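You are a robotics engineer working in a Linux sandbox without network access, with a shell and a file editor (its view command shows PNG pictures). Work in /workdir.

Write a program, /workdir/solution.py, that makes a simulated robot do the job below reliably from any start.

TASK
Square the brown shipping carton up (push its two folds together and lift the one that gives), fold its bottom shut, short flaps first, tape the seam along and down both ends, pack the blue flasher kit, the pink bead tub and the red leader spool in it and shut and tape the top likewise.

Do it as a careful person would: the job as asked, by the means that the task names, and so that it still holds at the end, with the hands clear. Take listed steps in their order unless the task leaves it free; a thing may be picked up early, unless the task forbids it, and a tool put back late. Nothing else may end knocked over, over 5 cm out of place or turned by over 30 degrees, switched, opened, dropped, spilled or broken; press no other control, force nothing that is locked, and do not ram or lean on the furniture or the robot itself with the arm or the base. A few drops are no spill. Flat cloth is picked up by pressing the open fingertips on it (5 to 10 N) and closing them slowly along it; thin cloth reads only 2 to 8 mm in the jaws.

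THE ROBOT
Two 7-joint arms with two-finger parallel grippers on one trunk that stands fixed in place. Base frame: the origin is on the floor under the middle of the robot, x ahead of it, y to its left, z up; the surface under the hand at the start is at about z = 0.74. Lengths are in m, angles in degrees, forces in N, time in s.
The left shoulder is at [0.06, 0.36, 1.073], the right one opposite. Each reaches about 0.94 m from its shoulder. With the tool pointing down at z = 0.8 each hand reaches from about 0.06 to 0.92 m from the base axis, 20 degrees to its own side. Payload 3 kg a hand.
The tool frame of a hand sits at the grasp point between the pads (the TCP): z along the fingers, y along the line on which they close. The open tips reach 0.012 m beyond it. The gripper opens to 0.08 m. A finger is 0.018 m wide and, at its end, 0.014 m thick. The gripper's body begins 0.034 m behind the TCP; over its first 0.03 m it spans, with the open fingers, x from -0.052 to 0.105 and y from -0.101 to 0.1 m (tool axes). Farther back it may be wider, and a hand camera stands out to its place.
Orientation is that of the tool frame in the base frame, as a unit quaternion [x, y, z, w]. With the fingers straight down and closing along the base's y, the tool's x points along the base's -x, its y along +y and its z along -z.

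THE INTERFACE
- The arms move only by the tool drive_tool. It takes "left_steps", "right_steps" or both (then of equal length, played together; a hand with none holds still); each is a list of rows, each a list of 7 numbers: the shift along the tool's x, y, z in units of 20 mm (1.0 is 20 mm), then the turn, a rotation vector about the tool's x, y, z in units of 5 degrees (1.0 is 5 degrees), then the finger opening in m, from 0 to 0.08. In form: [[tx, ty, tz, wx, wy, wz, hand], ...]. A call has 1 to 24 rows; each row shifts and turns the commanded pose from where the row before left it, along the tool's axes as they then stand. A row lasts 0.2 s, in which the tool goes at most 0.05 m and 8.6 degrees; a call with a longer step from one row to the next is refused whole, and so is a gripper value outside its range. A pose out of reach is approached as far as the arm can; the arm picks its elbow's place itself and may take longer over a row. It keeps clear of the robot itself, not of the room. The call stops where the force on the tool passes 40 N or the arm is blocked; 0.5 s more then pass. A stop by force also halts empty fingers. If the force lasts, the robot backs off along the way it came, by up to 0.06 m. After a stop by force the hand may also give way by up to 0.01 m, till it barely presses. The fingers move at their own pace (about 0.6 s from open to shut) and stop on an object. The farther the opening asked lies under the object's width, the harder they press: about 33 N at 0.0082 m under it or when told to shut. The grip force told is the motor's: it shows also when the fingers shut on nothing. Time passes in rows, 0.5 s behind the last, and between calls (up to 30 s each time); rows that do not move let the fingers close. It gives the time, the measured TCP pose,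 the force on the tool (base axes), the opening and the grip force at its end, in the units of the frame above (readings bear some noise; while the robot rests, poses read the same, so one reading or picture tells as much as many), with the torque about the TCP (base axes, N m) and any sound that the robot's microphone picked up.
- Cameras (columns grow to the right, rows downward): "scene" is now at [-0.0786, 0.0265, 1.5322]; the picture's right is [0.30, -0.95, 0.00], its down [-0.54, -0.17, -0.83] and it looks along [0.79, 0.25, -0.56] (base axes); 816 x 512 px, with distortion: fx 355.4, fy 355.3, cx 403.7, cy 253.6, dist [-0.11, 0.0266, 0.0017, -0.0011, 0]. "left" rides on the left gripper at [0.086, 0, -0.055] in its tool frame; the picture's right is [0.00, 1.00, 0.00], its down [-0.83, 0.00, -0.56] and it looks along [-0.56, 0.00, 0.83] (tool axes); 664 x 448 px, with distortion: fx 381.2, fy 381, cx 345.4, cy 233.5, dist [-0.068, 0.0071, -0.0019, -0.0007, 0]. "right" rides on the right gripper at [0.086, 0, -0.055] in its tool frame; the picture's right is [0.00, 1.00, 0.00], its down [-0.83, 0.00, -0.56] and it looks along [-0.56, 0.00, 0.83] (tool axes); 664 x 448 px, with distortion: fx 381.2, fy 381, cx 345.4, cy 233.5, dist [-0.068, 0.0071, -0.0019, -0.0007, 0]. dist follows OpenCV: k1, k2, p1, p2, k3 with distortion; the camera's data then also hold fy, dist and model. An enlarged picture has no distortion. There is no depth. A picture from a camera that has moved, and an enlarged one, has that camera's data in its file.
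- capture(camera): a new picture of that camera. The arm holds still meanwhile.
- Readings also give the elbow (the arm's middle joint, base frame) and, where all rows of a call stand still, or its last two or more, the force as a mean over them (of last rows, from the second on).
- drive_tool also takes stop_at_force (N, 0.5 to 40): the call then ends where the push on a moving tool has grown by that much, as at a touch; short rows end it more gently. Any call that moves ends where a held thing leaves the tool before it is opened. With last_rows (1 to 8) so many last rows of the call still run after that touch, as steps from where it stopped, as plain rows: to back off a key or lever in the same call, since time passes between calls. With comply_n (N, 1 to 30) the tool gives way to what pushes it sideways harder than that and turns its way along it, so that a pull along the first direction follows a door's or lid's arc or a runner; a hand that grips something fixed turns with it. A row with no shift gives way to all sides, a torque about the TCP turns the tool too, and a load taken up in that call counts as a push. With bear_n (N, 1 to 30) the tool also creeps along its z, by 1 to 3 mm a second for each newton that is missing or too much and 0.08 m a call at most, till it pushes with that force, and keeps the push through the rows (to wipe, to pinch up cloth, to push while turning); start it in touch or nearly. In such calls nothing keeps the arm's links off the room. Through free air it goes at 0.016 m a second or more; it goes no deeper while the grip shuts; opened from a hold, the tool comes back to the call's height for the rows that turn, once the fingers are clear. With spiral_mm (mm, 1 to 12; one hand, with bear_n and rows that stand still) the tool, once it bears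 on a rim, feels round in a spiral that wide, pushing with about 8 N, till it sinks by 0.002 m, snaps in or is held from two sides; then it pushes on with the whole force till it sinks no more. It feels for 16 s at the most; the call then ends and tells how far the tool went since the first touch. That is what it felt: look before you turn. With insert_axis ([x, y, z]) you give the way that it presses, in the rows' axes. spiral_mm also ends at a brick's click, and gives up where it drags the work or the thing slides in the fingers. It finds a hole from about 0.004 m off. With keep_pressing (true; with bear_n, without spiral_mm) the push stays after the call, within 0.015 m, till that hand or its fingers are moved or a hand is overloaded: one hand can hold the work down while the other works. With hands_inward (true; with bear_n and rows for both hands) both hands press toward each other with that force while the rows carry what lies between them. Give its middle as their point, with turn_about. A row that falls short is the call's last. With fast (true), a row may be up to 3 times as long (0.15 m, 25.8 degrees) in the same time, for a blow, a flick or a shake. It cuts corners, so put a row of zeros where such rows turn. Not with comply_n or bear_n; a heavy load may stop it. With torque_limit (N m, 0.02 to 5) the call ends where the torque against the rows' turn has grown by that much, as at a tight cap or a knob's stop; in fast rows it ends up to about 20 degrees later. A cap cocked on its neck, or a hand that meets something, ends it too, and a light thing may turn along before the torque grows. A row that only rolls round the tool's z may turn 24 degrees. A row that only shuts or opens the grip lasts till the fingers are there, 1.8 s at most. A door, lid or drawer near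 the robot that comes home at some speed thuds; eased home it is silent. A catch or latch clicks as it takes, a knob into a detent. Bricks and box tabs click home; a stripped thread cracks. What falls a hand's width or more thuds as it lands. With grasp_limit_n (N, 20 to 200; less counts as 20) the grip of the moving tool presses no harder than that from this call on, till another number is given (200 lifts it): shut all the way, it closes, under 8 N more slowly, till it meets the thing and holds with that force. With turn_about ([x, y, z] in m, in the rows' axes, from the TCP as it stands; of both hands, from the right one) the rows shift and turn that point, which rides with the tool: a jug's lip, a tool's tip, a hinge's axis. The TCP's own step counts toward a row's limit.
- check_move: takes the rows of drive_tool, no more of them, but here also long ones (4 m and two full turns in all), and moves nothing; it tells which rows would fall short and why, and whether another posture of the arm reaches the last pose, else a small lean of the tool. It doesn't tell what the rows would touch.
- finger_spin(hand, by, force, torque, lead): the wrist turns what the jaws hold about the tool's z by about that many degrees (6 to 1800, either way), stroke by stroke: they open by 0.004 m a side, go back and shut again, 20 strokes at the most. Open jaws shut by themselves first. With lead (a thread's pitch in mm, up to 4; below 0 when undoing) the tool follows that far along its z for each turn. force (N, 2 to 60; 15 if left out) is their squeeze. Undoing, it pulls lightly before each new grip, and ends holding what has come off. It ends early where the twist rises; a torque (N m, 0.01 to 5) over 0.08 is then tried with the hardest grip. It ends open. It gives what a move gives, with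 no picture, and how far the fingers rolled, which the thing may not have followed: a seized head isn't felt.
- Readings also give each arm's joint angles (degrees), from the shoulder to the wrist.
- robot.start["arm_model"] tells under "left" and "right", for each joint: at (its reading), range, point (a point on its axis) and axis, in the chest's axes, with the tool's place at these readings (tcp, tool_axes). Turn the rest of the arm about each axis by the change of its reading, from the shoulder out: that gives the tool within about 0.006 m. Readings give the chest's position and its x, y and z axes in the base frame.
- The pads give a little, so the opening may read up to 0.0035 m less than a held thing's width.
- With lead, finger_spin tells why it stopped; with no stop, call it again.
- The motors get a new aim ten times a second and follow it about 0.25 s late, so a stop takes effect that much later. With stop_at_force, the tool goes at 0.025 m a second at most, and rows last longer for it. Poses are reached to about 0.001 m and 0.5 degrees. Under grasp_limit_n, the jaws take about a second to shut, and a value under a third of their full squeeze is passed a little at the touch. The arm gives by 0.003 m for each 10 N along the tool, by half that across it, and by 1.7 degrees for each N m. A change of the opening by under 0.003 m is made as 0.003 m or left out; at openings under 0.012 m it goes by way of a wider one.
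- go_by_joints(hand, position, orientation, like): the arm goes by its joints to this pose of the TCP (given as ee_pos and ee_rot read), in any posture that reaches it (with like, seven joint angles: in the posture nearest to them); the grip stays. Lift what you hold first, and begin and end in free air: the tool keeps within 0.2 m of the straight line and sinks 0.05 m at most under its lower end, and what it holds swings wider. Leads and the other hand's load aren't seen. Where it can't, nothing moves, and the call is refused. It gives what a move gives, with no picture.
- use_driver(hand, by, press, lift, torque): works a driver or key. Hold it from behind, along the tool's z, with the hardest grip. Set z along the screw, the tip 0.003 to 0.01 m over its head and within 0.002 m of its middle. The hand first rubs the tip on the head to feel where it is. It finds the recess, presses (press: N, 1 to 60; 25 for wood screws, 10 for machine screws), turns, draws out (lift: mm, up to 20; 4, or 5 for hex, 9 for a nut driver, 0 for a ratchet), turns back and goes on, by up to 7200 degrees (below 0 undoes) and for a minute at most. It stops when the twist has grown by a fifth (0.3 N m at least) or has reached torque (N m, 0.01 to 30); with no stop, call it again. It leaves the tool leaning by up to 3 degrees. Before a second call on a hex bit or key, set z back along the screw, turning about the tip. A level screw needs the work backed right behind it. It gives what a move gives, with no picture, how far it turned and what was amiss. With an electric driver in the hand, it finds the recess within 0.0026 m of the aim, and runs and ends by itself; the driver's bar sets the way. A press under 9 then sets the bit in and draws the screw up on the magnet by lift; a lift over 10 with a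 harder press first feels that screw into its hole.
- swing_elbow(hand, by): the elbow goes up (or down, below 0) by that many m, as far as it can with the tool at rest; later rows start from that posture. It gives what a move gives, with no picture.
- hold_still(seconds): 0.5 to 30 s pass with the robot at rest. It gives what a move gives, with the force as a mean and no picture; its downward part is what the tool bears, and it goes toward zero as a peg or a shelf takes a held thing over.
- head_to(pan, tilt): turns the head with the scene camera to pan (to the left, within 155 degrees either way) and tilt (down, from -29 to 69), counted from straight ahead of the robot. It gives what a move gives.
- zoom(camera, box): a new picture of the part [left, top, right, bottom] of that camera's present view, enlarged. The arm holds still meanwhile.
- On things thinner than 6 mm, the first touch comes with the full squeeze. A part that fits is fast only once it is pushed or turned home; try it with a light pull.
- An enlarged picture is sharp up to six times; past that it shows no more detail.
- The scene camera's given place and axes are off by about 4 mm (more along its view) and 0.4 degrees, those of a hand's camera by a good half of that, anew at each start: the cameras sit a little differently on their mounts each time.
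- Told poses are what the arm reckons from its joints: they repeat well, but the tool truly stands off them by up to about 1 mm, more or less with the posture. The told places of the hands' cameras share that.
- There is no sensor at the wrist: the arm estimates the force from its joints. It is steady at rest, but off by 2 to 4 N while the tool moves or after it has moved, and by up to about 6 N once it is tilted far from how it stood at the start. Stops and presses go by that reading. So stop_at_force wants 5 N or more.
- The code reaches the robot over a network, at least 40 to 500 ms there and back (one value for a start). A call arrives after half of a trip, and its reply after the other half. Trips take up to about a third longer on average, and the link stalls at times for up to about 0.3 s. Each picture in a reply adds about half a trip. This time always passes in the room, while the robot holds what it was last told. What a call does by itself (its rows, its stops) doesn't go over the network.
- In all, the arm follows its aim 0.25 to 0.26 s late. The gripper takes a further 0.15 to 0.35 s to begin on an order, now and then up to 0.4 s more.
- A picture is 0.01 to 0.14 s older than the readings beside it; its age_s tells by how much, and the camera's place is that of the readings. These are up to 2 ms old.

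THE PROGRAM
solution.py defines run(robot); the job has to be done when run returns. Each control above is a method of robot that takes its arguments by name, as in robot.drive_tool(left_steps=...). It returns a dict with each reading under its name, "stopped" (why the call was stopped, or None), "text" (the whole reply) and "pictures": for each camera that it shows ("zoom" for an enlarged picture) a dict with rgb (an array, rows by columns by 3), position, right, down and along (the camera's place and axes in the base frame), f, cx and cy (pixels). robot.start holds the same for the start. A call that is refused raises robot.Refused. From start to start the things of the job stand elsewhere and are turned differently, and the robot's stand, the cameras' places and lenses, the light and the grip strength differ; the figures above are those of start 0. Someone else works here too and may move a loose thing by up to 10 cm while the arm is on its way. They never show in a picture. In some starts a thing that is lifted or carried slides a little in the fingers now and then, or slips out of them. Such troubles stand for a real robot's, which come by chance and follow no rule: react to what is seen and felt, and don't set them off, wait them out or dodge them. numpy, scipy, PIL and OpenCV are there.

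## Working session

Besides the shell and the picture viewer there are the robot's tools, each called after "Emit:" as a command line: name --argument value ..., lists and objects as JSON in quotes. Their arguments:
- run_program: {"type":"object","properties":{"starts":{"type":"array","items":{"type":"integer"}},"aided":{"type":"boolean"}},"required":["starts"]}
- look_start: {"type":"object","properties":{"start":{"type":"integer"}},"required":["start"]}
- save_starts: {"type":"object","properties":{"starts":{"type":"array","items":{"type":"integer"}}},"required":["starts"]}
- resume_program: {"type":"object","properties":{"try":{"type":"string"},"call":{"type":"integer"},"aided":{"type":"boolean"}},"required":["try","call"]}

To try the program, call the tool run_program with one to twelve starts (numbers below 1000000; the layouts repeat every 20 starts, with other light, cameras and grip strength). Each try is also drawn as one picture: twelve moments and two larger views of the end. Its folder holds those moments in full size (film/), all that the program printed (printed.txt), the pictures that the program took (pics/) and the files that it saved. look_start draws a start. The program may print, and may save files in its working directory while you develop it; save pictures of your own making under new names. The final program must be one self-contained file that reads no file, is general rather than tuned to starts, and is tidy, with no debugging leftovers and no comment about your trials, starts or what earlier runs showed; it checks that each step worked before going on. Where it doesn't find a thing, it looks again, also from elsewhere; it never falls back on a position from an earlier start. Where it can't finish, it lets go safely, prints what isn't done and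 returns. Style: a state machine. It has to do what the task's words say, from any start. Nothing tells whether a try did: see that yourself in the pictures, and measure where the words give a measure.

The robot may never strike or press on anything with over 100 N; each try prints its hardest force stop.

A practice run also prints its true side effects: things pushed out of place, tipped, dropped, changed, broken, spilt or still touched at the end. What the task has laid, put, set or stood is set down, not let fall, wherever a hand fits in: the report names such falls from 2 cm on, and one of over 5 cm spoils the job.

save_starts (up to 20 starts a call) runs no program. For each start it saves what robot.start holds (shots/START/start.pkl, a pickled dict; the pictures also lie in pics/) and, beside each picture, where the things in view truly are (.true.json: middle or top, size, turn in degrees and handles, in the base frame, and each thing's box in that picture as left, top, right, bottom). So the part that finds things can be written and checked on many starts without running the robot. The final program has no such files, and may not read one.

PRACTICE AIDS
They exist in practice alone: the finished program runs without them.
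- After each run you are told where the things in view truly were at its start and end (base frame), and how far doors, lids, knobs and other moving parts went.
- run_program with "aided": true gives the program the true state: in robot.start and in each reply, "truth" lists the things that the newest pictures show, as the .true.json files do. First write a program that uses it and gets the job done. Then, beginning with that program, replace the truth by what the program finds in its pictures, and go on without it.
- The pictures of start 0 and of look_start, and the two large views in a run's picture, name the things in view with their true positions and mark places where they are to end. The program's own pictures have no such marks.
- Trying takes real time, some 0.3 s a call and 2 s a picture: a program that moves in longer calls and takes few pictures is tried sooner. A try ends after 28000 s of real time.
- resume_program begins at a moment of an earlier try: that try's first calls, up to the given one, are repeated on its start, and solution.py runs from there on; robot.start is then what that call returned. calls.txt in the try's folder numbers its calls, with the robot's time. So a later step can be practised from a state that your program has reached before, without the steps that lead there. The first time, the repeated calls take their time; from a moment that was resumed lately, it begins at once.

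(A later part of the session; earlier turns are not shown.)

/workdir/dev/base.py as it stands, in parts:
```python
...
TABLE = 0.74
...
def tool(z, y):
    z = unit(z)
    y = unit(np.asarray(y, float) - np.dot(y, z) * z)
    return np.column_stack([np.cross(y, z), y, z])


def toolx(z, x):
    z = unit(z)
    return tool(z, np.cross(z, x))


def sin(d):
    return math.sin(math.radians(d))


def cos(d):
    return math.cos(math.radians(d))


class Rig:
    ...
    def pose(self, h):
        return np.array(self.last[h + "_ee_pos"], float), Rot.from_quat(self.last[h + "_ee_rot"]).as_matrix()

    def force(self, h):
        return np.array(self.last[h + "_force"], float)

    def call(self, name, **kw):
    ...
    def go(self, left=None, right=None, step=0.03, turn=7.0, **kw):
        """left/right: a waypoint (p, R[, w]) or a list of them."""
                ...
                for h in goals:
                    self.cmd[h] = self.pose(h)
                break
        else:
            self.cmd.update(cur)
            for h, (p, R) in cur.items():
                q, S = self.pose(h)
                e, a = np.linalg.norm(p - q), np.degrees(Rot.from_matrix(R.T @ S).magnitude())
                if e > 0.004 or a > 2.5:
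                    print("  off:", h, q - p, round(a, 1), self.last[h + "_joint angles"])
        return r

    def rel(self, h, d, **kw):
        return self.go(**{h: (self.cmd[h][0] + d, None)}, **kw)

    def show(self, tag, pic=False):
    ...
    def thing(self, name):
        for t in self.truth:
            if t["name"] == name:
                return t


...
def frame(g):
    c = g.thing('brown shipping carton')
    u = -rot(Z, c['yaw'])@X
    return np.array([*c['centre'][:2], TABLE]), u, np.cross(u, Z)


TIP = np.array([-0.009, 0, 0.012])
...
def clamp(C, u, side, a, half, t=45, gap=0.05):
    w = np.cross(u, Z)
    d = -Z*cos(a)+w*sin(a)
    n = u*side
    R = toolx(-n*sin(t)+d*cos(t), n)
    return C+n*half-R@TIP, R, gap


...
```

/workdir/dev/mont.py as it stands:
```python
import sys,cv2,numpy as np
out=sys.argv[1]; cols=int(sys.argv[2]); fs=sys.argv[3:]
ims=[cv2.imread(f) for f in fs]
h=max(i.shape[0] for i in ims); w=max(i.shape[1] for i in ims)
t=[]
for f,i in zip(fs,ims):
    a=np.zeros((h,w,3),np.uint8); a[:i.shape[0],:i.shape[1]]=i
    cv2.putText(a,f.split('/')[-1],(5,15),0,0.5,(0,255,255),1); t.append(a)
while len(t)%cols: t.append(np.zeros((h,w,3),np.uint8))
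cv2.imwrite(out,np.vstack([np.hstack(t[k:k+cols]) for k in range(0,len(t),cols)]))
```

Emit:
resume_program --try "018_start0" --call 39 --aided true

```text
start 0: the program ran to its end; ended at 95 s after 14 calls; force stops 0; side effects: order box right is still touched; order box left is still touched; picture: runs/022_start0/film.png
truly, at the start (base frame, m): brown shipping carton middle [0.587, -0.047, 0.742], turned -85.0 degrees; blue flasher kit middle [0.748, 0.19, 0.755], turned 27.0 degrees; brown shipping carton inside top [0.543, -0.051, 0.818], turned -85.0 degrees; pink bead tub middle [0.622, 0.13, 0.757], turned -90.0 degrees; red leader spool middle [0.499, 0.186, 0.756], turned -101.0 degrees; brown shipping carton back wall middle [0.6, -0.196, 0.751], turned to 178.0 degrees (shut 90.0, open 0.0); brown shipping carton back bottom flap middle [0.512, -0.204, 0.751], turned to 0.0 degrees (shut 90.0, open 0.0); brown shipping carton back top flap middle [0.689, -0.189, 0.751], turned to 0.0 degrees (shut 90.0, open 0.0); brown shipping carton front bottom flap middle [0.499, -0.055, 0.742], turned to 0.0 degrees (shut 90.0, open 0.0); brown shipping carton left wall middle [0.584, -0.012, 0.748], turned to 2.0 degrees (shut 90.0, open 0.0); brown shipping carton left bottom flap middle [0.5, -0.019, 0.748], turned to 0.0 degrees (shut 90.0, open 0.0); brown shipping carton front top flap middle [0.676, -0.039, 0.742], turned to 0.0 degrees (shut 90.0, open 0.0); brown shipping carton left top flap middle [0.669, -0.005, 0.748], turned to 0.0 degrees (shut 90.0, open 0.0); red tape gun middle [0.625, -0.404, 0.769], turned 8.0 degrees; carton leaflet middle [0.955, -0.16, 0.873], turned -99.0 degrees
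truly, at the end (base frame, m): brown shipping carton middle [0.6, -0.152, 0.757], turned -91.0 degrees; blue flasher kit middle [0.748, 0.19, 0.755], turned 27.0 degrees; pink bead tub middle [0.622, 0.13, 0.757], turned -90.0 degrees; red leader spool middle [0.499, 0.186, 0.756], turned -101.0 degrees; brown shipping carton right wall middle [0.598, -0.276, 0.847], turned to 72.4 degrees (shut 90.0, open 0.0); brown shipping carton left wall middle [0.602, -0.054, 0.818], turned to 72.4 degrees (shut 90.0, open 0.0); brown shipping carton right top flap middle [0.683, -0.277, 0.847], turned to -0.0 degrees (shut 90.0, open 0.0); brown shipping carton left bottom flap middle [0.517, -0.053, 0.818], turned to 0.0 degrees (shut 90.0, open 0.0); brown shipping carton right bottom flap middle [0.513, -0.274, 0.847], turned to -0.0 degrees (shut 90.0, open 0.0); brown shipping carton left top flap middle [0.687, -0.056, 0.818], turned to 0.0 degrees (shut 90.0, open 0.0); brown shipping carton back wall middle [0.6, -0.177, 0.908], turned to 107.6 degrees (shut 90.0, open 0.0); brown shipping carton back top flap middle [0.689, -0.179, 0.908], turned to 0.0 degrees (shut 90.0, open 0.0); brown shipping carton back bottom flap middle [0.511, -0.176, 0.908], turned to 0.0 degrees (shut 90.0, open 0.0); red tape gun middle [0.625, -0.405, 0.769], turned 7.0 degrees; brown shipping carton front bottom flap middle [0.511, -0.151, 0.757], turned to 0.0 degrees (shut 90.0, open 0.0); brown shipping carton front top flap middle [0.689, -0.154, 0.757], turned to 0.2 degrees (shut 90.0, open 0.0)
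truly, parts that move: brown shipping carton back wall turns from 90 (shut) to 0 (open) degrees: 178 at the start, 97 to 178 on the way, 107.6 at the end; brown shipping carton back bottom flap turns from 90 (shut) to 0 (open) degrees: 0 at the start, 0 to 0 on the way, 0 at the end; brown shipping carton back top flap turns from 90 (shut) to 0 (open) degrees: 0 at the start, 0 to 0 on the way, 0 at the end; brown shipping carton front bottom flap turns from 90 (shut) to 0 (open) degrees: 0 at the start, 0 to 0 on the way, 0 at the end; brown shipping carton left wall turns from 90 (shut) to 0 (open) degrees: 2 at the start, 2 to 83 on the way, 72.4 at the end; brown shipping carton left bottom flap turns from 90 (shut) to 0 (open) degrees: 0 at the start, 0 to 0 on the way, 0 at the end; brown shipping carton front top flap turns from 90 (shut) to 0 (open) degrees: 0 at the start, 0 to 0.2 on the way, 0.2 at the end; brown shipping carton left top flap turns from 90 (shut) to 0 (open) degrees: 0 at the start, 0 to 0 on the way, 0 at the end
[1] free: FL [ 0.2  0.5 -0.6] FR [ 0.6  0.7 -2.1] | C[0.598, -0.161, 0.742] y-85 t0 bbf=0 btf=0 bw=97 fbf=0 ftf=0 lbf=0 ltf=0 lw=83 rbf=-0 rtf=-0 rw=83
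[3] pre: FL [1.7 0.2 0.6] FR [ 1.  -1.1 -0.3] | C[0.598, -0.161, 0.742] y-85 t0 bbf=0 btf=0 bw=97 fbf=0 ftf=0 lbf=0 ltf=0 lw=83 rbf=-0 rtf=-0 rw=83
[4] 0.116: FL [1.8 1.8 0.2] FR [ 0.1 -2.9 -1.2] | C[0.598, -0.161, 0.742] y-85 t0 bbf=0 btf=0 bw=98 fbf=0 ftf=0 lbf=0 ltf=0 lw=82 rbf=-0 rtf=-0 rw=82
[5] 0.114: FL [1.5 2.7 0.3] FR [ 2.  -2.5 -0.2] | C[0.605, -0.162, 0.742] y-89 t0 bbf=0 btf=0 bw=97 fbf=0 ftf=0 lbf=0 ltf=0 lw=83 rbf=-0 rtf=-0 rw=83
[6] 0.112: FL [1.9 5.6 1. ] FR [ 2.2 -5.6 -0.6] | C[0.604, -0.162, 0.742] y-89 t0 bbf=0 btf=0 bw=97 fbf=0 ftf=0 lbf=0 ltf=0 lw=83 rbf=-0 rtf=-0 rw=83
[7] 0.11: FL [1.7 4.  1.2] FR [ 1.2 -3.2  0.2] | C[0.603, -0.162, 0.754] y-89 t7 bbf=0 btf=0 bw=104 fbf=0 ftf=0 lbf=0 ltf=0 lw=76 rbf=-0 rtf=-0 rw=76
[8] 0.005: FL [2.9 2.8 0.3] FR [ 1.4 -1.5 -0.2] | C[0.601, -0.159, 0.756] y-90 t8 bbf=0 btf=0 bw=107 fbf=0 ftf=0 lbf=0 ltf=0 lw=73 rbf=-0 rtf=-0 rw=73
[9] 0.01: FL [1.9 2.  1.3] FR [ 1.9 -2.7  0.5] | C[0.6, -0.157, 0.756] y-91 t8 bbf=0 btf=0 bw=108 fbf=0 ftf=0 lbf=0 ltf=0 lw=72 rbf=-0 rtf=-0 rw=72
[10] 0.02: FL [1.4 2.8 1.3] FR [ 0.1 -3.8 -1.4] | C[0.6, -0.153, 0.757] y-91 t8 bbf=0 btf=0 bw=109 fbf=0 ftf=0 lbf=0 ltf=0 lw=71 rbf=-0 rtf=-0 rw=71
[11] 0.04: FL [1.4 2.8 1.2] FR [ 1.4 -3.8 -0.3] | C[0.6, -0.153, 0.757] y-91 t8 bbf=0 btf=0 bw=108 fbf=0 ftf=0 lbf=0 ltf=0 lw=72 rbf=-0 rtf=-0 rw=72
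[12] held: FL [1.4 2.8 1.1] FR [ 1.5 -3.7 -0.1] | C[0.6, -0.153, 0.757] y-91 t8 bbf=0 btf=0 bw=108 fbf=0 ftf=0 lbf=0 ltf=0 lw=72 rbf=-0 rtf=-0 rw=72
```

```bash
cd /workdir; cat > dev/e2.py <<'EOF'
def run(robot):
    g = Rig(robot)
    g.show('s',True)
    def test(tag,R,pt,gap,d,du,dx,depth):
        c0=np.array(g.thing('brown shipping carton')['centre'])
        P=np.array([c0[0]+dx,c0[1]+du,TABLE+0.012])
        p=P-R@pt
        g.go(left=[(p+0.05*Z,R,gap),(p+0.006*Z,R)])
        g.call('hold_still',seconds=0.5); f0=g.force('left')
        g.go(left=(p-depth*Z,R),step=0.002); g.call('hold_still',seconds=0.5); f1=g.force('left')-f0
        z=(g.pose('left')[0]+g.pose('left')[1]@pt)[2]-TABLE
        g.go(left=(p-depth*Z+0.016*d,R),step=0.002); out=np.round(g.force('left')-f0,1)
        g.go(left=(p+0.05*Z+0.016*d,R))
        print('##',tag,'z %.4f'%z,np.round(f1,1),out,np.array(g.thing('brown shipping carton')['centre'])-c0)
    R=toolx(-Z*cos(38)-Y*sin(38),-Y); pt=np.array([-0.009,0,0.012])
    test('left wall hard',R,pt,0.05,Y,0.0,0,0.007)
    test('left wall soft',R,pt,0.05,-Y,0.0,0,0.0035)
    test('left wall x',R,pt,0.05,X,0.0,0,0.005)
    test('back wall soft',R,pt,0.05,Y,-0.08,0,0.001)
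    test('back wall hard',R,pt,0.05,-Y,-0.08,0,0.005)
EOF
cat dev/base.py dev/e2.py | sed 's/if e > 0.004 or a > 2.5/if e > 0.02 or a > 2.5/' > solution.py
```

```text
(no output)
```

Emit:
resume_program --try "010_start0" --call 2 --aided true

```text
start 0: the program ran to its end; ended at 59 s after 31 calls; force stops 0; side effects: none; picture: runs/023_start0/film.png
truly, at the start (base frame, m): brown shipping carton middle [0.587, -0.047, 0.742], turned -85.0 degrees; blue flasher kit middle [0.748, 0.19, 0.755], turned 27.0 degrees; brown shipping carton inside top [0.543, -0.051, 0.818], turned -85.0 degrees; pink bead tub middle [0.622, 0.13, 0.757], turned -90.0 degrees; red leader spool middle [0.499, 0.186, 0.756], turned -101.0 degrees; brown shipping carton back wall middle [0.6, -0.196, 0.751], turned to 178.0 degrees (shut 90.0, open 0.0); brown shipping carton back bottom flap middle [0.512, -0.204, 0.751], turned to 0.0 degrees (shut 90.0, open 0.0); brown shipping carton back top flap middle [0.689, -0.189, 0.751], turned to 0.0 degrees (shut 90.0, open 0.0); brown shipping carton front bottom flap middle [0.499, -0.055, 0.742], turned to 0.0 degrees (shut 90.0, open 0.0); brown shipping carton left wall middle [0.584, -0.012, 0.748], turned to 2.0 degrees (shut 90.0, open 0.0); brown shipping carton left bottom flap middle [0.5, -0.019, 0.748], turned to 0.0 degrees (shut 90.0, open 0.0); brown shipping carton front top flap middle [0.676, -0.039, 0.742], turned to 0.0 degrees (shut 90.0, open 0.0); brown shipping carton left top flap middle [0.669, -0.005, 0.748], turned to 0.0 degrees (shut 90.0, open 0.0); red tape gun middle [0.625, -0.404, 0.769], turned 8.0 degrees; carton leaflet middle [0.955, -0.16, 0.873], turned -99.0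 degrees
truly, at the end (base frame, m): brown shipping carton middle [0.606, -0.05, 0.742], turned -85.0 degrees; blue flasher kit middle [0.748, 0.19, 0.755], turned 27.0 degrees; brown shipping carton inside top [0.562, -0.053, 0.818], turned -85.0 degrees; pink bead tub middle [0.622, 0.13, 0.757], turned -90.0 degrees; red leader spool middle [0.499, 0.186, 0.756], turned -101.0 degrees; brown shipping carton back wall middle [0.618, -0.199, 0.751], turned to 178.0 degrees (shut 90.0, open 0.0); brown shipping carton back bottom flap middle [0.529, -0.206, 0.751], turned to 0.0 degrees (shut 90.0, open 0.0); brown shipping carton left wall middle [0.603, -0.015, 0.748], turned to 2.0 degrees (shut 90.0, open 0.0); brown shipping carton front bottom flap middle [0.517, -0.057, 0.742], turned to 0.0 degrees (shut 90.0, open 0.0); brown shipping carton back top flap middle [0.706, -0.192, 0.751], turned to 0.0 degrees (shut 90.0, open 0.0); brown shipping carton front top flap middle [0.695, -0.043, 0.742], turned to 0.0 degrees (shut 90.0, open 0.0); brown shipping carton left bottom flap middle [0.519, -0.021, 0.748], turned to 0.0 degrees (shut 90.0, open 0.0); brown shipping carton left top flap middle [0.688, -0.008, 0.748], turned to 0.0 degrees (shut 90.0, open 0.0); red tape gun middle [0.625, -0.404, 0.769], turned 8.0 degrees; carton leaflet middle [0.955, -0.16, 0.873], turned -99.0 degrees
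truly, parts that move: brown shipping carton back wall turns from 90 (shut) to 0 (open) degrees: 178 at the start, 178 to 178 on the way, 178 at the end; brown shipping carton back bottom flap turns from 90 (shut) to 0 (open) degrees: 0 at the start, 0 to 0 on the way, 0 at the end; brown shipping carton back top flap turns from 90 (shut) to 0 (open) degrees: 0 at the start, 0 to 0 on the way, 0 at the end; brown shipping carton front bottom flap turns from 90 (shut) to 0 (open) degrees: 0 at the start, 0 to 0 on the way, 0 at the end; brown shipping carton left wall turns from 90 (shut) to 0 (open) degrees: 2 at the start, 2 to 2 on the way, 2 at the end; brown shipping carton left bottom flap turns from 90 (shut) to 0 (open) degrees: 0 at the start, 0 to 0 on the way, 0 at the end; brown shipping carton front top flap turns from 90 (shut) to 0 (open) degrees: 0 at the start, 0 to 0 on the way, 0 at the end; brown shipping carton left top flap turns from 90 (shut) to 0 (open) degrees: 0 at the start, 0 to 0 on the way, 0 at the end
[1] s: FL [ 1.2  1.9 -1.2] FR [-1.9 -0.4 -1.2] | C[0.587, -0.047, 0.742] y-85 t0 bbf=0 bw=178
## left wall hard z 0.0113 [-5.5  1.7 16. ] [-2.9 -5.8 14.2] [0.001 0.013 0.   ]
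## left wall soft z 0.0113 [-1.3  0.2  8.1] [1.8 4.4 6.9] [ 0.001 -0.013  0.   ]
## left wall x z 0.0112 [-2.4  0.9 10.1] [-5.3 -0.6 11.2] [ 0.015 -0.001  0.   ]
## back wall soft z 0.0129 [-0.5  0.7  2.3] [ 0.3 -1.9  4.3] [0.    0.012 0.   ]
## back wall hard z 0.0129 [-2.7  1.8 11. ] [ 0.4  4.4 10.1] [ 0.002 -0.014  0.   ]
```

```bash
cd /workdir; cat > dev/e2.py <<'EOF'
def run(robot):
    g = Rig(robot)
    g.show('free',True)
    O,u,w=frame(g)
    th=g.thing('brown shipping carton left wall')['now']
    h=0.1
    C=O+h*Z-u*h*cos(th)/sin(th)
    A=0
    both=lambda C,u,a,half: dict(left=clamp(C,u,1,a,half,50),right=clamp(C,u,-1,a,half,50))
    g.go(**both(C+0.1*Z,u,A,0.135))
    g.go(**both(C,u,A,0.13)); g.show('pre')
    for half in (0.114,0.1125):
        g.go(**both(C,u,A,half),step=0.002); g.show(half)
    g.call('capture',camera='left'); g.call('capture',camera='right'); g.call('capture',camera='scene')
    g.go(**both(C+0.015*w,u,A,half),step=0.002); g.show('w+')
    g.go(**both(C,u,A,half),step=0.002); g.show('w0')
    g.rel('right',-0.01*Z,step=0.002); g.show('r down')
    g.rel('left',0.01*Z,step=0.002); g.show('l up')
    g.call('capture',camera='left'); g.call('capture',camera='right'); g.call('capture',camera='scene')
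    for h in ('left','right'): print(g.last[h+'_torque'])
EOF
cat dev/base.py dev/e2.py > solution.py
```

```text
(no output)
```

Emit:
resume_program --try "018_start0" --call 39 --aided true

```text
start 0: the program ran to its end; ended at 92 s after 15 calls; force stops 0; side effects: order box right is still touched; tape gun is still touched; picture: runs/024_start0/film.png
truly, at the start (base frame, m): brown shipping carton middle [0.587, -0.047, 0.742], turned -85.0 degrees; blue flasher kit middle [0.748, 0.19, 0.755], turned 27.0 degrees; brown shipping carton inside top [0.543, -0.051, 0.818], turned -85.0 degrees; pink bead tub middle [0.622, 0.13, 0.757], turned -90.0 degrees; red leader spool middle [0.499, 0.186, 0.756], turned -101.0 degrees; brown shipping carton back wall middle [0.6, -0.196, 0.751], turned to 178.0 degrees (shut 90.0, open 0.0); brown shipping carton back bottom flap middle [0.512, -0.204, 0.751], turned to 0.0 degrees (shut 90.0, open 0.0); brown shipping carton back top flap middle [0.689, -0.189, 0.751], turned to 0.0 degrees (shut 90.0, open 0.0); brown shipping carton front bottom flap middle [0.499, -0.055, 0.742], turned to 0.0 degrees (shut 90.0, open 0.0); brown shipping carton left wall middle [0.584, -0.012, 0.748], turned to 2.0 degrees (shut 90.0, open 0.0); brown shipping carton left bottom flap middle [0.5, -0.019, 0.748], turned to 0.0 degrees (shut 90.0, open 0.0); brown shipping carton front top flap middle [0.676, -0.039, 0.742], turned to 0.0 degrees (shut 90.0, open 0.0); brown shipping carton left top flap middle [0.669, -0.005, 0.748], turned to 0.0 degrees (shut 90.0, open 0.0); red tape gun middle [0.625, -0.404, 0.769], turned 8.0 degrees; carton leaflet middle [0.955, -0.16, 0.873], turned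 -99.0 degrees
truly, at the end (base frame, m): brown shipping carton middle [0.598, -0.159, 0.742], turned -85.0 degrees; blue flasher kit middle [0.748, 0.19, 0.755], turned 27.0 degrees; pink bead tub middle [0.622, 0.13, 0.757], turned -90.0 degrees; red leader spool middle [0.499, 0.186, 0.756], turned -101.0 degrees; brown shipping carton right wall middle [0.608, -0.282, 0.818], turned to 81.0 degrees (shut 90.0, open 0.0); brown shipping carton left wall middle [0.589, -0.059, 0.818], turned to 81.0 degrees (shut 90.0, open 0.0); brown shipping carton right top flap middle [0.693, -0.274, 0.817], turned to -0.0 degrees (shut 90.0, open 0.0); brown shipping carton right bottom flap middle [0.523, -0.289, 0.817], turned to -0.0 degrees (shut 90.0, open 0.0); brown shipping carton left bottom flap middle [0.504, -0.066, 0.818], turned to 0.0 degrees (shut 90.0, open 0.0); brown shipping carton left top flap middle [0.674, -0.051, 0.818], turned to 0.0 degrees (shut 90.0, open 0.0); red tape gun middle [0.625, -0.405, 0.769], turned 7.0 degrees; brown shipping carton back wall middle [0.6, -0.182, 0.894], turned to 99.0 degrees (shut 90.0, open 0.0); brown shipping carton back top flap middle [0.688, -0.174, 0.894], turned to 0.0 degrees (shut 90.0, open 0.0); brown shipping carton back bottom flap middle [0.511, -0.189, 0.894], turned to 0.0 degrees (shut 90.0, open 0.0); brown shipping carton front bottom flap middle [0.509, -0.166, 0.742], turned to 0.0 degrees (shut 90.0, open 0.0); brown shipping carton front top flap middle [0.686, -0.151, 0.742], turned to 0.2 degrees (shut 90.0, open 0.0)
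truly, parts that move: brown shipping carton back wall turns from 90 (shut) to 0 (open) degrees: 178 at the start, 97.4 to 178 on the way, 99 at the end; brown shipping carton back bottom flap turns from 90 (shut) to 0 (open) degrees: 0 at the start, 0 to 0 on the way, 0 at the end; brown shipping carton back top flap turns from 90 (shut) to 0 (open) degrees: 0 at the start, 0 to 0 on the way, 0 at the end; brown shipping carton front bottom flap turns from 90 (shut) to 0 (open) degrees: 0 at the start, 0 to 0 on the way, 0 at the end; brown shipping carton left wall turns from 90 (shut) to 0 (open) degrees: 2 at the start, 2 to 82.6 on the way, 81 at the end; brown shipping carton left bottom flap turns from 90 (shut) to 0 (open) degrees: 0 at the start, 0 to 0 on the way, 0 at the end; brown shipping carton front top flap turns from 90 (shut) to 0 (open) degrees: 0 at the start, 0 to 0.2 on the way, 0.2 at the end; brown shipping carton left top flap turns from 90 (shut) to 0 (open) degrees: 0 at the start, 0 to 0 on the way, 0 at the end
[1] free: FL [ 0.2  0.5 -0.6] FR [ 0.6  0.7 -2.1] | C[0.598, -0.161, 0.742] y-85 t0 bbf=0 btf=0 bw=97 fbf=0 ftf=0 lbf=0 ltf=0 lw=83 rbf=-0 rtf=-0 rw=83
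[3] pre: FL [1.7 2.2 2.2] FR [ 1.2 -0.4  0.2] | C[0.598, -0.161, 0.742] y-85 t0 bbf=0 btf=0 bw=97 fbf=0 ftf=0 lbf=0 ltf=0 lw=83 rbf=-0 rtf=-0 rw=83
[4] 0.114: FL [1.9 2.2 0.2] FR [ 0.7 -2.  -0.3] | C[0.598, -0.161, 0.742] y-85 t0 bbf=0 btf=0 bw=98 fbf=0 ftf=0 lbf=0 ltf=0 lw=82 rbf=-0 rtf=-0 rw=82
[5] 0.1125: FL [1.1 5.3 0.3] FR [ 1.1 -4.6 -0.7] | C[0.598, -0.161, 0.742] y-85 t0 bbf=0 btf=0 bw=98 fbf=0 ftf=0 lbf=0 ltf=0 lw=82 rbf=-0 rtf=-0 rw=82
[9] w+: FL [1.5 5.4 1. ] FR [ 0.6 -4.5 -1.7] | C[0.598, -0.161, 0.742] y-85 t0 bbf=0 btf=0 bw=98 fbf=0 ftf=0 lbf=0 ltf=0 lw=82 rbf=-0 rtf=-0 rw=82
[10] w0: FL [1.3 4.8 1.8] FR [ 0.7 -4.1 -1.1] | C[0.598, -0.16, 0.743] y-85 t1 bbf=0 btf=0 bw=99 fbf=0 ftf=0 lbf=0 ltf=0 lw=81 rbf=-0 rtf=-0 rw=81
[11] r down: FL [1.5 4.5 1.9] FR [ 0.4 -1.6  6.4] | C[0.598, -0.159, 0.742] y-85 t0 bbf=0 btf=0 bw=99 fbf=0 ftf=0 lbf=0 ltf=0 lw=81 rbf=-0 rtf=-0 rw=81
[12] l up: FL [1.  2.  0.5] FR [ 0.3 -1.6  5.6] | C[0.598, -0.159, 0.742] y-85 t0 bbf=0 btf=0 bw=99 fbf=0 ftf=0 lbf=0 ltf=0 lw=81 rbf=-0 rtf=-0 rw=81
[-0.03, 0.12, -0.16]
[-0.65, 0.27, 0.32]
```

```bash
cd /workdir; d=runs/024_start0/pics; python dev/mont.py pics/m.jpg 2 $(ls $d/*left.png | tail -2 | head -1) $(ls $d/*right.png | tail -2| head -1)
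```

```text
(no output)
```

View /workdir/pics/m.jpg

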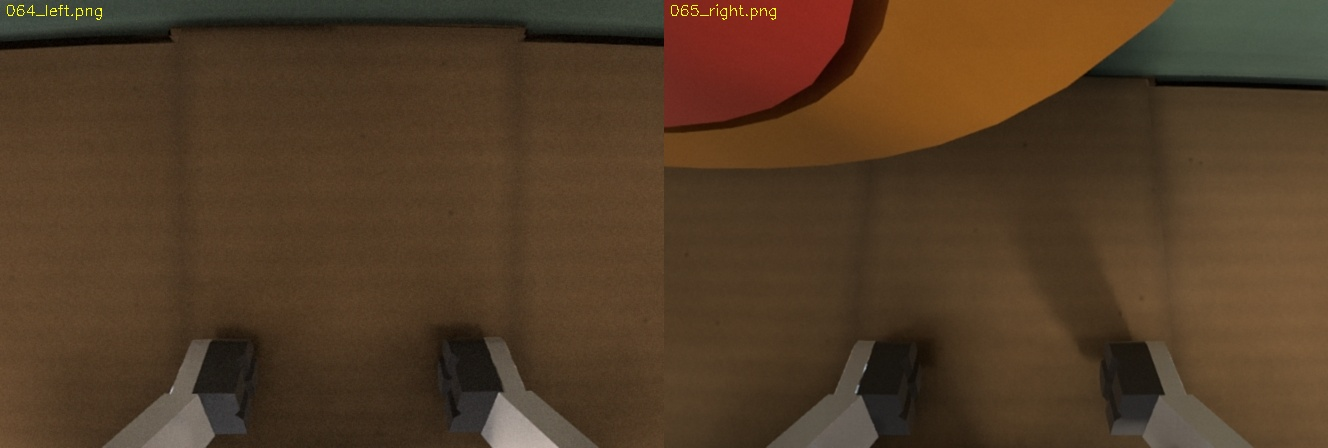

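```bash
cd /workdir; cat > dev/e2.py <<'EOF'
def run(robot):
    g = Rig(robot)
    g.show('free',True)
    O,u,w=frame(g)
    def cen(h):
        O,u,w=frame(g)
        th=g.thing('brown shipping carton left wall')['now']
        return O+h*Z-u*h*cos(th)/sin(th),u,w
    C,u,w=cen(0.11)
    g.go(right=[clamp(C+0.1*Z,u,-1,0,0.135,50),clamp(C,u,-1,0,0.13,50)])
    g.go(right=clamp(C+0.08*u,u,-1,0,0.113,50),step=0.01)
    g.go(right=clamp(C+0.08*u,u,-1,0,0.13,50)); g.show('pushed',True)
    def test(tag,f):
        C,u,w=cen(0.1); c0=frame(g)[0]
        both=lambda C,half: dict(left=f(C,u,1,half),right=f(C,u,-1,half))
        g.go(**both(C+0.06*Z,0.15)); g.go(**both(C,0.13)); 
        g.go(**both(C,0.1127),step=0.003); fl,fr=g.force('left'),g.force('right')
        g.go(**both(C-0.015*w,0.1127),step=0.002)
        print('##',tag,fl,fr,frame(g)[0]-c0,g.thing('brown shipping carton')['yaw'],g.thing('brown shipping carton left wall')['now'])
        g.go(**both(C,0.14))
    test('t50',lambda C,u,s,half: clamp(C,u,s,0,half,50))
    test('t50 shut',lambda C,u,s,half: clamp(C,u,s,0,half,50,0.0))
    test('t62',lambda C,u,s,half: clamp(C,u,s,0,half,62))
    def yt(C,u,s,half,t=65):
        n=u*s; R=tool(-n*sin(t)-Z*cos(t),u)
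        return C+0.01*Z+n*half-R@np.array([0,-0.014*s,0.012]),R,0.0
    test('ytilt',yt)
EOF
cat dev/base.py dev/e2.py > solution.py
```

```text
(no output)
```

Emit:
resume_program --try "018_start0" --call 39 --aided true

```text
start 0: the program ran to its end; ended at 118 s after 25 calls; force stops 0; side effects: none; picture: runs/025_start0/film.png
truly, at the start (base frame, m): brown shipping carton middle [0.587, -0.047, 0.742], turned -85.0 degrees; blue flasher kit middle [0.748, 0.19, 0.755], turned 27.0 degrees; brown shipping carton inside top [0.543, -0.051, 0.818], turned -85.0 degrees; pink bead tub middle [0.622, 0.13, 0.757], turned -90.0 degrees; red leader spool middle [0.499, 0.186, 0.756], turned -101.0 degrees; brown shipping carton back wall middle [0.6, -0.196, 0.751], turned to 178.0 degrees (shut 90.0, open 0.0); brown shipping carton back bottom flap middle [0.512, -0.204, 0.751], turned to 0.0 degrees (shut 90.0, open 0.0); brown shipping carton back top flap middle [0.689, -0.189, 0.751], turned to 0.0 degrees (shut 90.0, open 0.0); brown shipping carton front bottom flap middle [0.499, -0.055, 0.742], turned to 0.0 degrees (shut 90.0, open 0.0); brown shipping carton left wall middle [0.584, -0.012, 0.748], turned to 2.0 degrees (shut 90.0, open 0.0); brown shipping carton left bottom flap middle [0.5, -0.019, 0.748], turned to 0.0 degrees (shut 90.0, open 0.0); brown shipping carton front top flap middle [0.676, -0.039, 0.742], turned to 0.0 degrees (shut 90.0, open 0.0); brown shipping carton left top flap middle [0.669, -0.005, 0.748], turned to 0.0 degrees (shut 90.0, open 0.0); red tape gun middle [0.625, -0.404, 0.769], turned 8.0 degrees; carton leaflet middle [0.955, -0.16, 0.873], turned -99.0 degrees
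truly, at the end (base frame, m): brown shipping carton middle [0.576, -0.079, 0.742], turned -85.0 degrees; blue flasher kit middle [0.748, 0.19, 0.755], turned 27.0 degrees; brown shipping carton inside top [0.532, -0.083, 0.818], turned -85.0 degrees; pink bead tub middle [0.622, 0.13, 0.757], turned -90.0 degrees; red leader spool middle [0.499, 0.186, 0.756], turned -101.0 degrees; brown shipping carton left wall middle [0.568, 0.019, 0.818], turned to 80.0 degrees (shut 90.0, open 0.0); brown shipping carton right wall middle [0.586, -0.204, 0.817], turned to 80.0 degrees (shut 90.0, open 0.0); brown shipping carton left top flap middle [0.652, 0.026, 0.818], turned to 0.0 degrees (shut 90.0, open 0.0); brown shipping carton right top flap middle [0.671, -0.196, 0.817], turned to -0.0 degrees (shut 90.0, open 0.0); brown shipping carton left bottom flap middle [0.483, 0.012, 0.818], turned to 0.0 degrees (shut 90.0, open 0.0); brown shipping carton right bottom flap middle [0.502, -0.211, 0.817], turned to -0.0 degrees (shut 90.0, open 0.0); brown shipping carton back wall middle [0.578, -0.105, 0.893], turned to 100.0 degrees (shut 90.0, open 0.0); brown shipping carton back top flap middle [0.667, -0.097, 0.893], turned to 0.0 degrees (shut 90.0, open 0.0); brown shipping carton front top flap middle [0.665, -0.072, 0.742], turned to 0.2 degrees (shut 90.0, open 0.0); brown shipping carton back bottom flap middle [0.49, -0.112, 0.893], turned to 0.0 degrees (shut 90.0, open 0.0); red tape gun middle [0.64, -0.433, 0.769], turned 10.0 degrees
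truly, parts that move: brown shipping carton back wall turns from 90 (shut) to 0 (open) degrees: 178 at the start, 96.8 to 178 on the way, 100 at the end; brown shipping carton back bottom flap turns from 90 (shut) to 0 (open) degrees: 0 at the start, 0 to 0 on the way, 0 at the end; brown shipping carton back top flap turns from 90 (shut) to 0 (open) degrees: 0 at the start, 0 to 0 on the way, 0 at the end; brown shipping carton front bottom flap turns from 90 (shut) to 0 (open) degrees: 0 at the start, 0 to 0 on the way, 0 at the end; brown shipping carton left wall turns from 90 (shut) to 0 (open) degrees: 2 at the start, 2 to 83.2 on the way, 80 at the end; brown shipping carton left bottom flap turns from 90 (shut) to 0 (open) degrees: 0 at the start, 0 to 0 on the way, 0 at the end; brown shipping carton front top flap turns from 90 (shut) to 0 (open) degrees: 0 at the start, 0 to 0.2 on the way, 0.2 at the end; brown shipping carton left top flap turns from 90 (shut) to 0 (open) degrees: 0 at the start, 0 to 0 on the way, 0 at the end
[1] free: FL [ 0.2  0.5 -0.6] FR [ 0.6  0.7 -2.1] | C[0.598, -0.161, 0.742] y-85 t0 bbf=0 btf=0 bw=97 fbf=0 ftf=0 lbf=0 ltf=0 lw=83 rbf=-0 rtf=-0 rw=83
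[5] pushed: FL [1.5 0.3 0.2] FR [-0.5  0.3  0. ] | C[0.591, -0.082, 0.742] y-85 t0 bbf=0 btf=0 bw=97 fbf=0 ftf=0 ltf=0 lw=83 rbf=-0 rtf=-0 rw=83
## t50 [1.5 4.  2. ] [-0.2 -3.7 -1.2] [0. 0. 0.] -85.0 82.0
## t50 shut [-0.3  4.5  1.1] [ 0.  -2.6 -1.1] [0. 0. 0.] -85.0 81.7
  off: right [0.0023 0.0009 0.0088] 3.3 [-1.9, 31.8, -0.6, 116.4, 67.1, 67.4, -146.3]
## t62 [1.9 5.1 1.9] [-0.9 -0.6  7.3] [0.    0.001 0.   ] -85.0 80.4
## ytilt [1.6 3.3 1.8] [ 0.3 -2.   0.6] [-0.016 -0.001  0.   ] -85.0 80.3
```

```bash
cd /workdir; cat >> dev/base.py <<'EOF'


def clamp2(C, u, side, a, half, t=68, gap=0.05):
    w = np.cross(u, Z)
    d = -Z*cos(a)+w*sin(a)
    n = u*side
    R = toolx(-n*sin(t)+d*cos(t), -d)
    return C+n*half-R@np.array([0.009, 0, 0.012]), R, gap
EOF
cat > dev/e2.py <<'EOF'
def run(robot):
    g = Rig(robot)
    g.show('free',True)
    def cen(h):
        O,u,w=frame(g)
        th=g.thing('brown shipping carton left wall')['now']
        return O+h*Z-u*h*cos(th)/sin(th),u,w
    C,u,w=cen(0.155)
    g.rel('right',0.15*Z-0.05*u)
    g.go(right=([0.5,-0.35,1.05],tool(-Z,Y)),left=([0.5,0.25,1.05],tool(-Z,Y)))
    c0=frame(g)[0]
    R=toolx(-Z*cos(38)-u*sin(38),-u); p=C+0.002*Z-R@TIP
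    g.go(left=[(p+0.05*Z,R,0.05),(p+0.006*Z,R)]); g.go(left=(p-0.003*Z,R),step=0.002); f=g.force('left')
    g.go(left=(p-0.003*Z+0.015*w,R),step=0.002); print('## top',f,g.force('left'),frame(g)[0]-c0)
    g.rel('left',0.08*Z)
    def test(tag,f):
        C,u,w=cen(0.09); c0=frame(g)[0]
        both=lambda C,half: dict(left=f(C,u,1,half),right=f(C,u,-1,half))
        g.go(**both(C+0.12*Z,0.15)); g.go(**both(C,0.13)); 
        g.go(**both(C,0.1127),step=0.003); fl,fr=g.force('left'),g.force('right')
        g.go(**both(C-0.015*w,0.1127),step=0.002)
        print('##',tag,fl,fr,frame(g)[0]-c0,g.thing('brown shipping carton')['yaw'],g.thing('brown shipping carton left wall')['now'])
        g.go(**both(C,0.14))
    test('t65',lambda C,u,s,half: clamp2(C,u,s,0,half,65))
    test('t75',lambda C,u,s,half: clamp2(C,u,s,0,half,75))
    test('t65 shut',lambda C,u,s,half: clamp2(C,u,s,0,half,65,0.0))
    print(g.last['left_joint angles'],g.last['right_joint angles'])
EOF
cat dev/base.py dev/e2.py > solution.py
```

```text
(no output)
```

Emit:
resume_program --try "025_start0" --call 44 --aided true

```text
start 0: the program ran to its end; ended at 137 s after 23 calls; force stops 0; side effects: none; picture: runs/026_start0/film.png
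truly, at the start (base frame, m): brown shipping carton middle [0.587, -0.047, 0.742], turned -85.0 degrees; blue flasher kit middle [0.748, 0.19, 0.755], turned 27.0 degrees; brown shipping carton inside top [0.543, -0.051, 0.818], turned -85.0 degrees; pink bead tub middle [0.622, 0.13, 0.757], turned -90.0 degrees; red leader spool middle [0.499, 0.186, 0.756], turned -101.0 degrees; brown shipping carton back wall middle [0.6, -0.196, 0.751], turned to 178.0 degrees (shut 90.0, open 0.0); brown shipping carton back bottom flap middle [0.512, -0.204, 0.751], turned to 0.0 degrees (shut 90.0, open 0.0); brown shipping carton back top flap middle [0.689, -0.189, 0.751], turned to 0.0 degrees (shut 90.0, open 0.0); brown shipping carton front bottom flap middle [0.499, -0.055, 0.742], turned to 0.0 degrees (shut 90.0, open 0.0); brown shipping carton left wall middle [0.584, -0.012, 0.748], turned to 2.0 degrees (shut 90.0, open 0.0); brown shipping carton left bottom flap middle [0.5, -0.019, 0.748], turned to 0.0 degrees (shut 90.0, open 0.0); brown shipping carton front top flap middle [0.676, -0.039, 0.742], turned to 0.0 degrees (shut 90.0, open 0.0); brown shipping carton left top flap middle [0.669, -0.005, 0.748], turned to 0.0 degrees (shut 90.0, open 0.0); red tape gun middle [0.625, -0.404, 0.769], turned 8.0 degrees; carton leaflet middle [0.955, -0.16, 0.873], turned -99.0 degrees
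truly, at the end (base frame, m): brown shipping carton middle [0.598, -0.078, 0.742], turned -85.0 degrees; blue flasher kit middle [0.748, 0.19, 0.755], turned 27.0 degrees; brown shipping carton inside top [0.553, -0.082, 0.818], turned -85.0 degrees; pink bead tub middle [0.622, 0.13, 0.757], turned -90.0 degrees; red leader spool middle [0.499, 0.186, 0.756], turned -101.0 degrees; brown shipping carton left wall middle [0.589, 0.019, 0.818], turned to 79.4 degrees (shut 90.0, open 0.0); brown shipping carton right wall middle [0.608, -0.204, 0.817], turned to 79.4 degrees (shut 90.0, open 0.0); brown shipping carton left bottom flap middle [0.505, 0.012, 0.818], turned to 0.0 degrees (shut 90.0, open 0.0); brown shipping carton left top flap middle [0.674, 0.026, 0.818], turned to 0.0 degrees (shut 90.0, open 0.0); brown shipping carton right top flap middle [0.693, -0.196, 0.817], turned to -0.0 degrees (shut 90.0, open 0.0); brown shipping carton right bottom flap middle [0.523, -0.211, 0.817], turned to -0.0 degrees (shut 90.0, open 0.0); brown shipping carton back wall middle [0.6, -0.106, 0.893], turned to 100.6 degrees (shut 90.0, open 0.0); red tape gun middle [0.625, -0.405, 0.769], turned 7.0 degrees; brown shipping carton back top flap middle [0.688, -0.098, 0.893], turned to 0.0 degrees (shut 90.0, open 0.0); brown shipping carton back bottom flap middle [0.511, -0.113, 0.893], turned to 0.0 degrees (shut 90.0, open 0.0); brown shipping carton front bottom flap middle [0.509, -0.086, 0.742], turned to 0.0 degrees (shut 90.0, open 0.0)
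truly, parts that move: brown shipping carton back wall turns from 90 (shut) to 0 (open) degrees: 178 at the start, 96.8 to 178 on the way, 100.6 at the end; brown shipping carton back bottom flap turns from 90 (shut) to 0 (open) degrees: 0 at the start, 0 to 0 on the way, 0 at the end; brown shipping carton back top flap turns from 90 (shut) to 0 (open) degrees: 0 at the start, 0 to 0 on the way, 0 at the end; brown shipping carton front bottom flap turns from 90 (shut) to 0 (open) degrees: 0 at the start, 0 to 0 on the way, 0 at the end; brown shipping carton left wall turns from 90 (shut) to 0 (open) degrees: 2 at the start, 2 to 83.2 on the way, 79.4 at the end; brown shipping carton left bottom flap turns from 90 (shut) to 0 (open) degrees: 0 at the start, 0 to 0 on the way, 0 at the end; brown shipping carton front top flap turns from 90 (shut) to 0 (open) degrees: 0 at the start, 0 to 0.2 on the way, 0.2 at the end; brown shipping carton left top flap turns from 90 (shut) to 0 (open) degrees: 0 at the start, 0 to 0 on the way, 0 at the end
[1] free: FL [1.4 0.2 0.2] FR [-0.3 -0.3  0.2] | C[0.591, -0.082, 0.742] y-85 t0 bbf=0 btf=0 bw=97 fbf=0 ftf=0 ltf=0 lw=83 rbf=-0 rtf=-0 rw=83
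## top [0.3 0.7 4. ] [-0.9 -0.1  7.3] [0.007 0.003 0.   ]
  stopped: stopped in row 14 (left hand): the arm was blocked (forearm on something outside); the commanded pose is now the measured one
  stopped: stopped in row 3 (left hand): the arm was blocked; the commanded pose is now the measured one
  stopped: stopped in row 8 (left hand): the arm was blocked; the commanded pose is now the measured one
  stopped: stopped in row 16 (left hand): the arm was blocked (hand on something outside); the commanded pose is now the measured one
## t65 [3.  2.4 0.7] [ 0.9 -0.7 -0.7] [0. 0. 0.] -85.0 80.5
  stopped: stopped in row 2 (left hand): the arm was blocked (forearm on something outside); the commanded pose is now the measured one
  stopped: stopped in row 3 (left hand): the arm was blocked; the commanded pose is now the measured one
  stopped: stopped in row 2 (left hand): the arm was blocked; the commanded pose is now the measured one
  stopped: stopped in row 3 (left hand): the arm was blocked (forearm on something outside); the commanded pose is now the measured one
  stopped: stopped in row 4 (left hand): the arm was blocked (forearm on something outside); the commanded pose is now the measured one
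## t75 [ 1.5  3.5 -0.1] [ 1.1  0.  -1.3] [0. 0. 0.] -85.0 80.5
  stopped: stopped in row 2 (left hand): the arm was blocked (forearm on something outside); the commanded pose is now the measured one
## t65 shut [1.1 4.3 1.7] [ 0.8 -2.3  0.5] [0. 0. 0.] -85.0 79.4
[-26.3, 47.3, 48.0, 119.6, 76.1, 31.2, 31.3] [-13.8, 38.1, 9.3, 112.4, 64.2, 69.5, 32.9]
```

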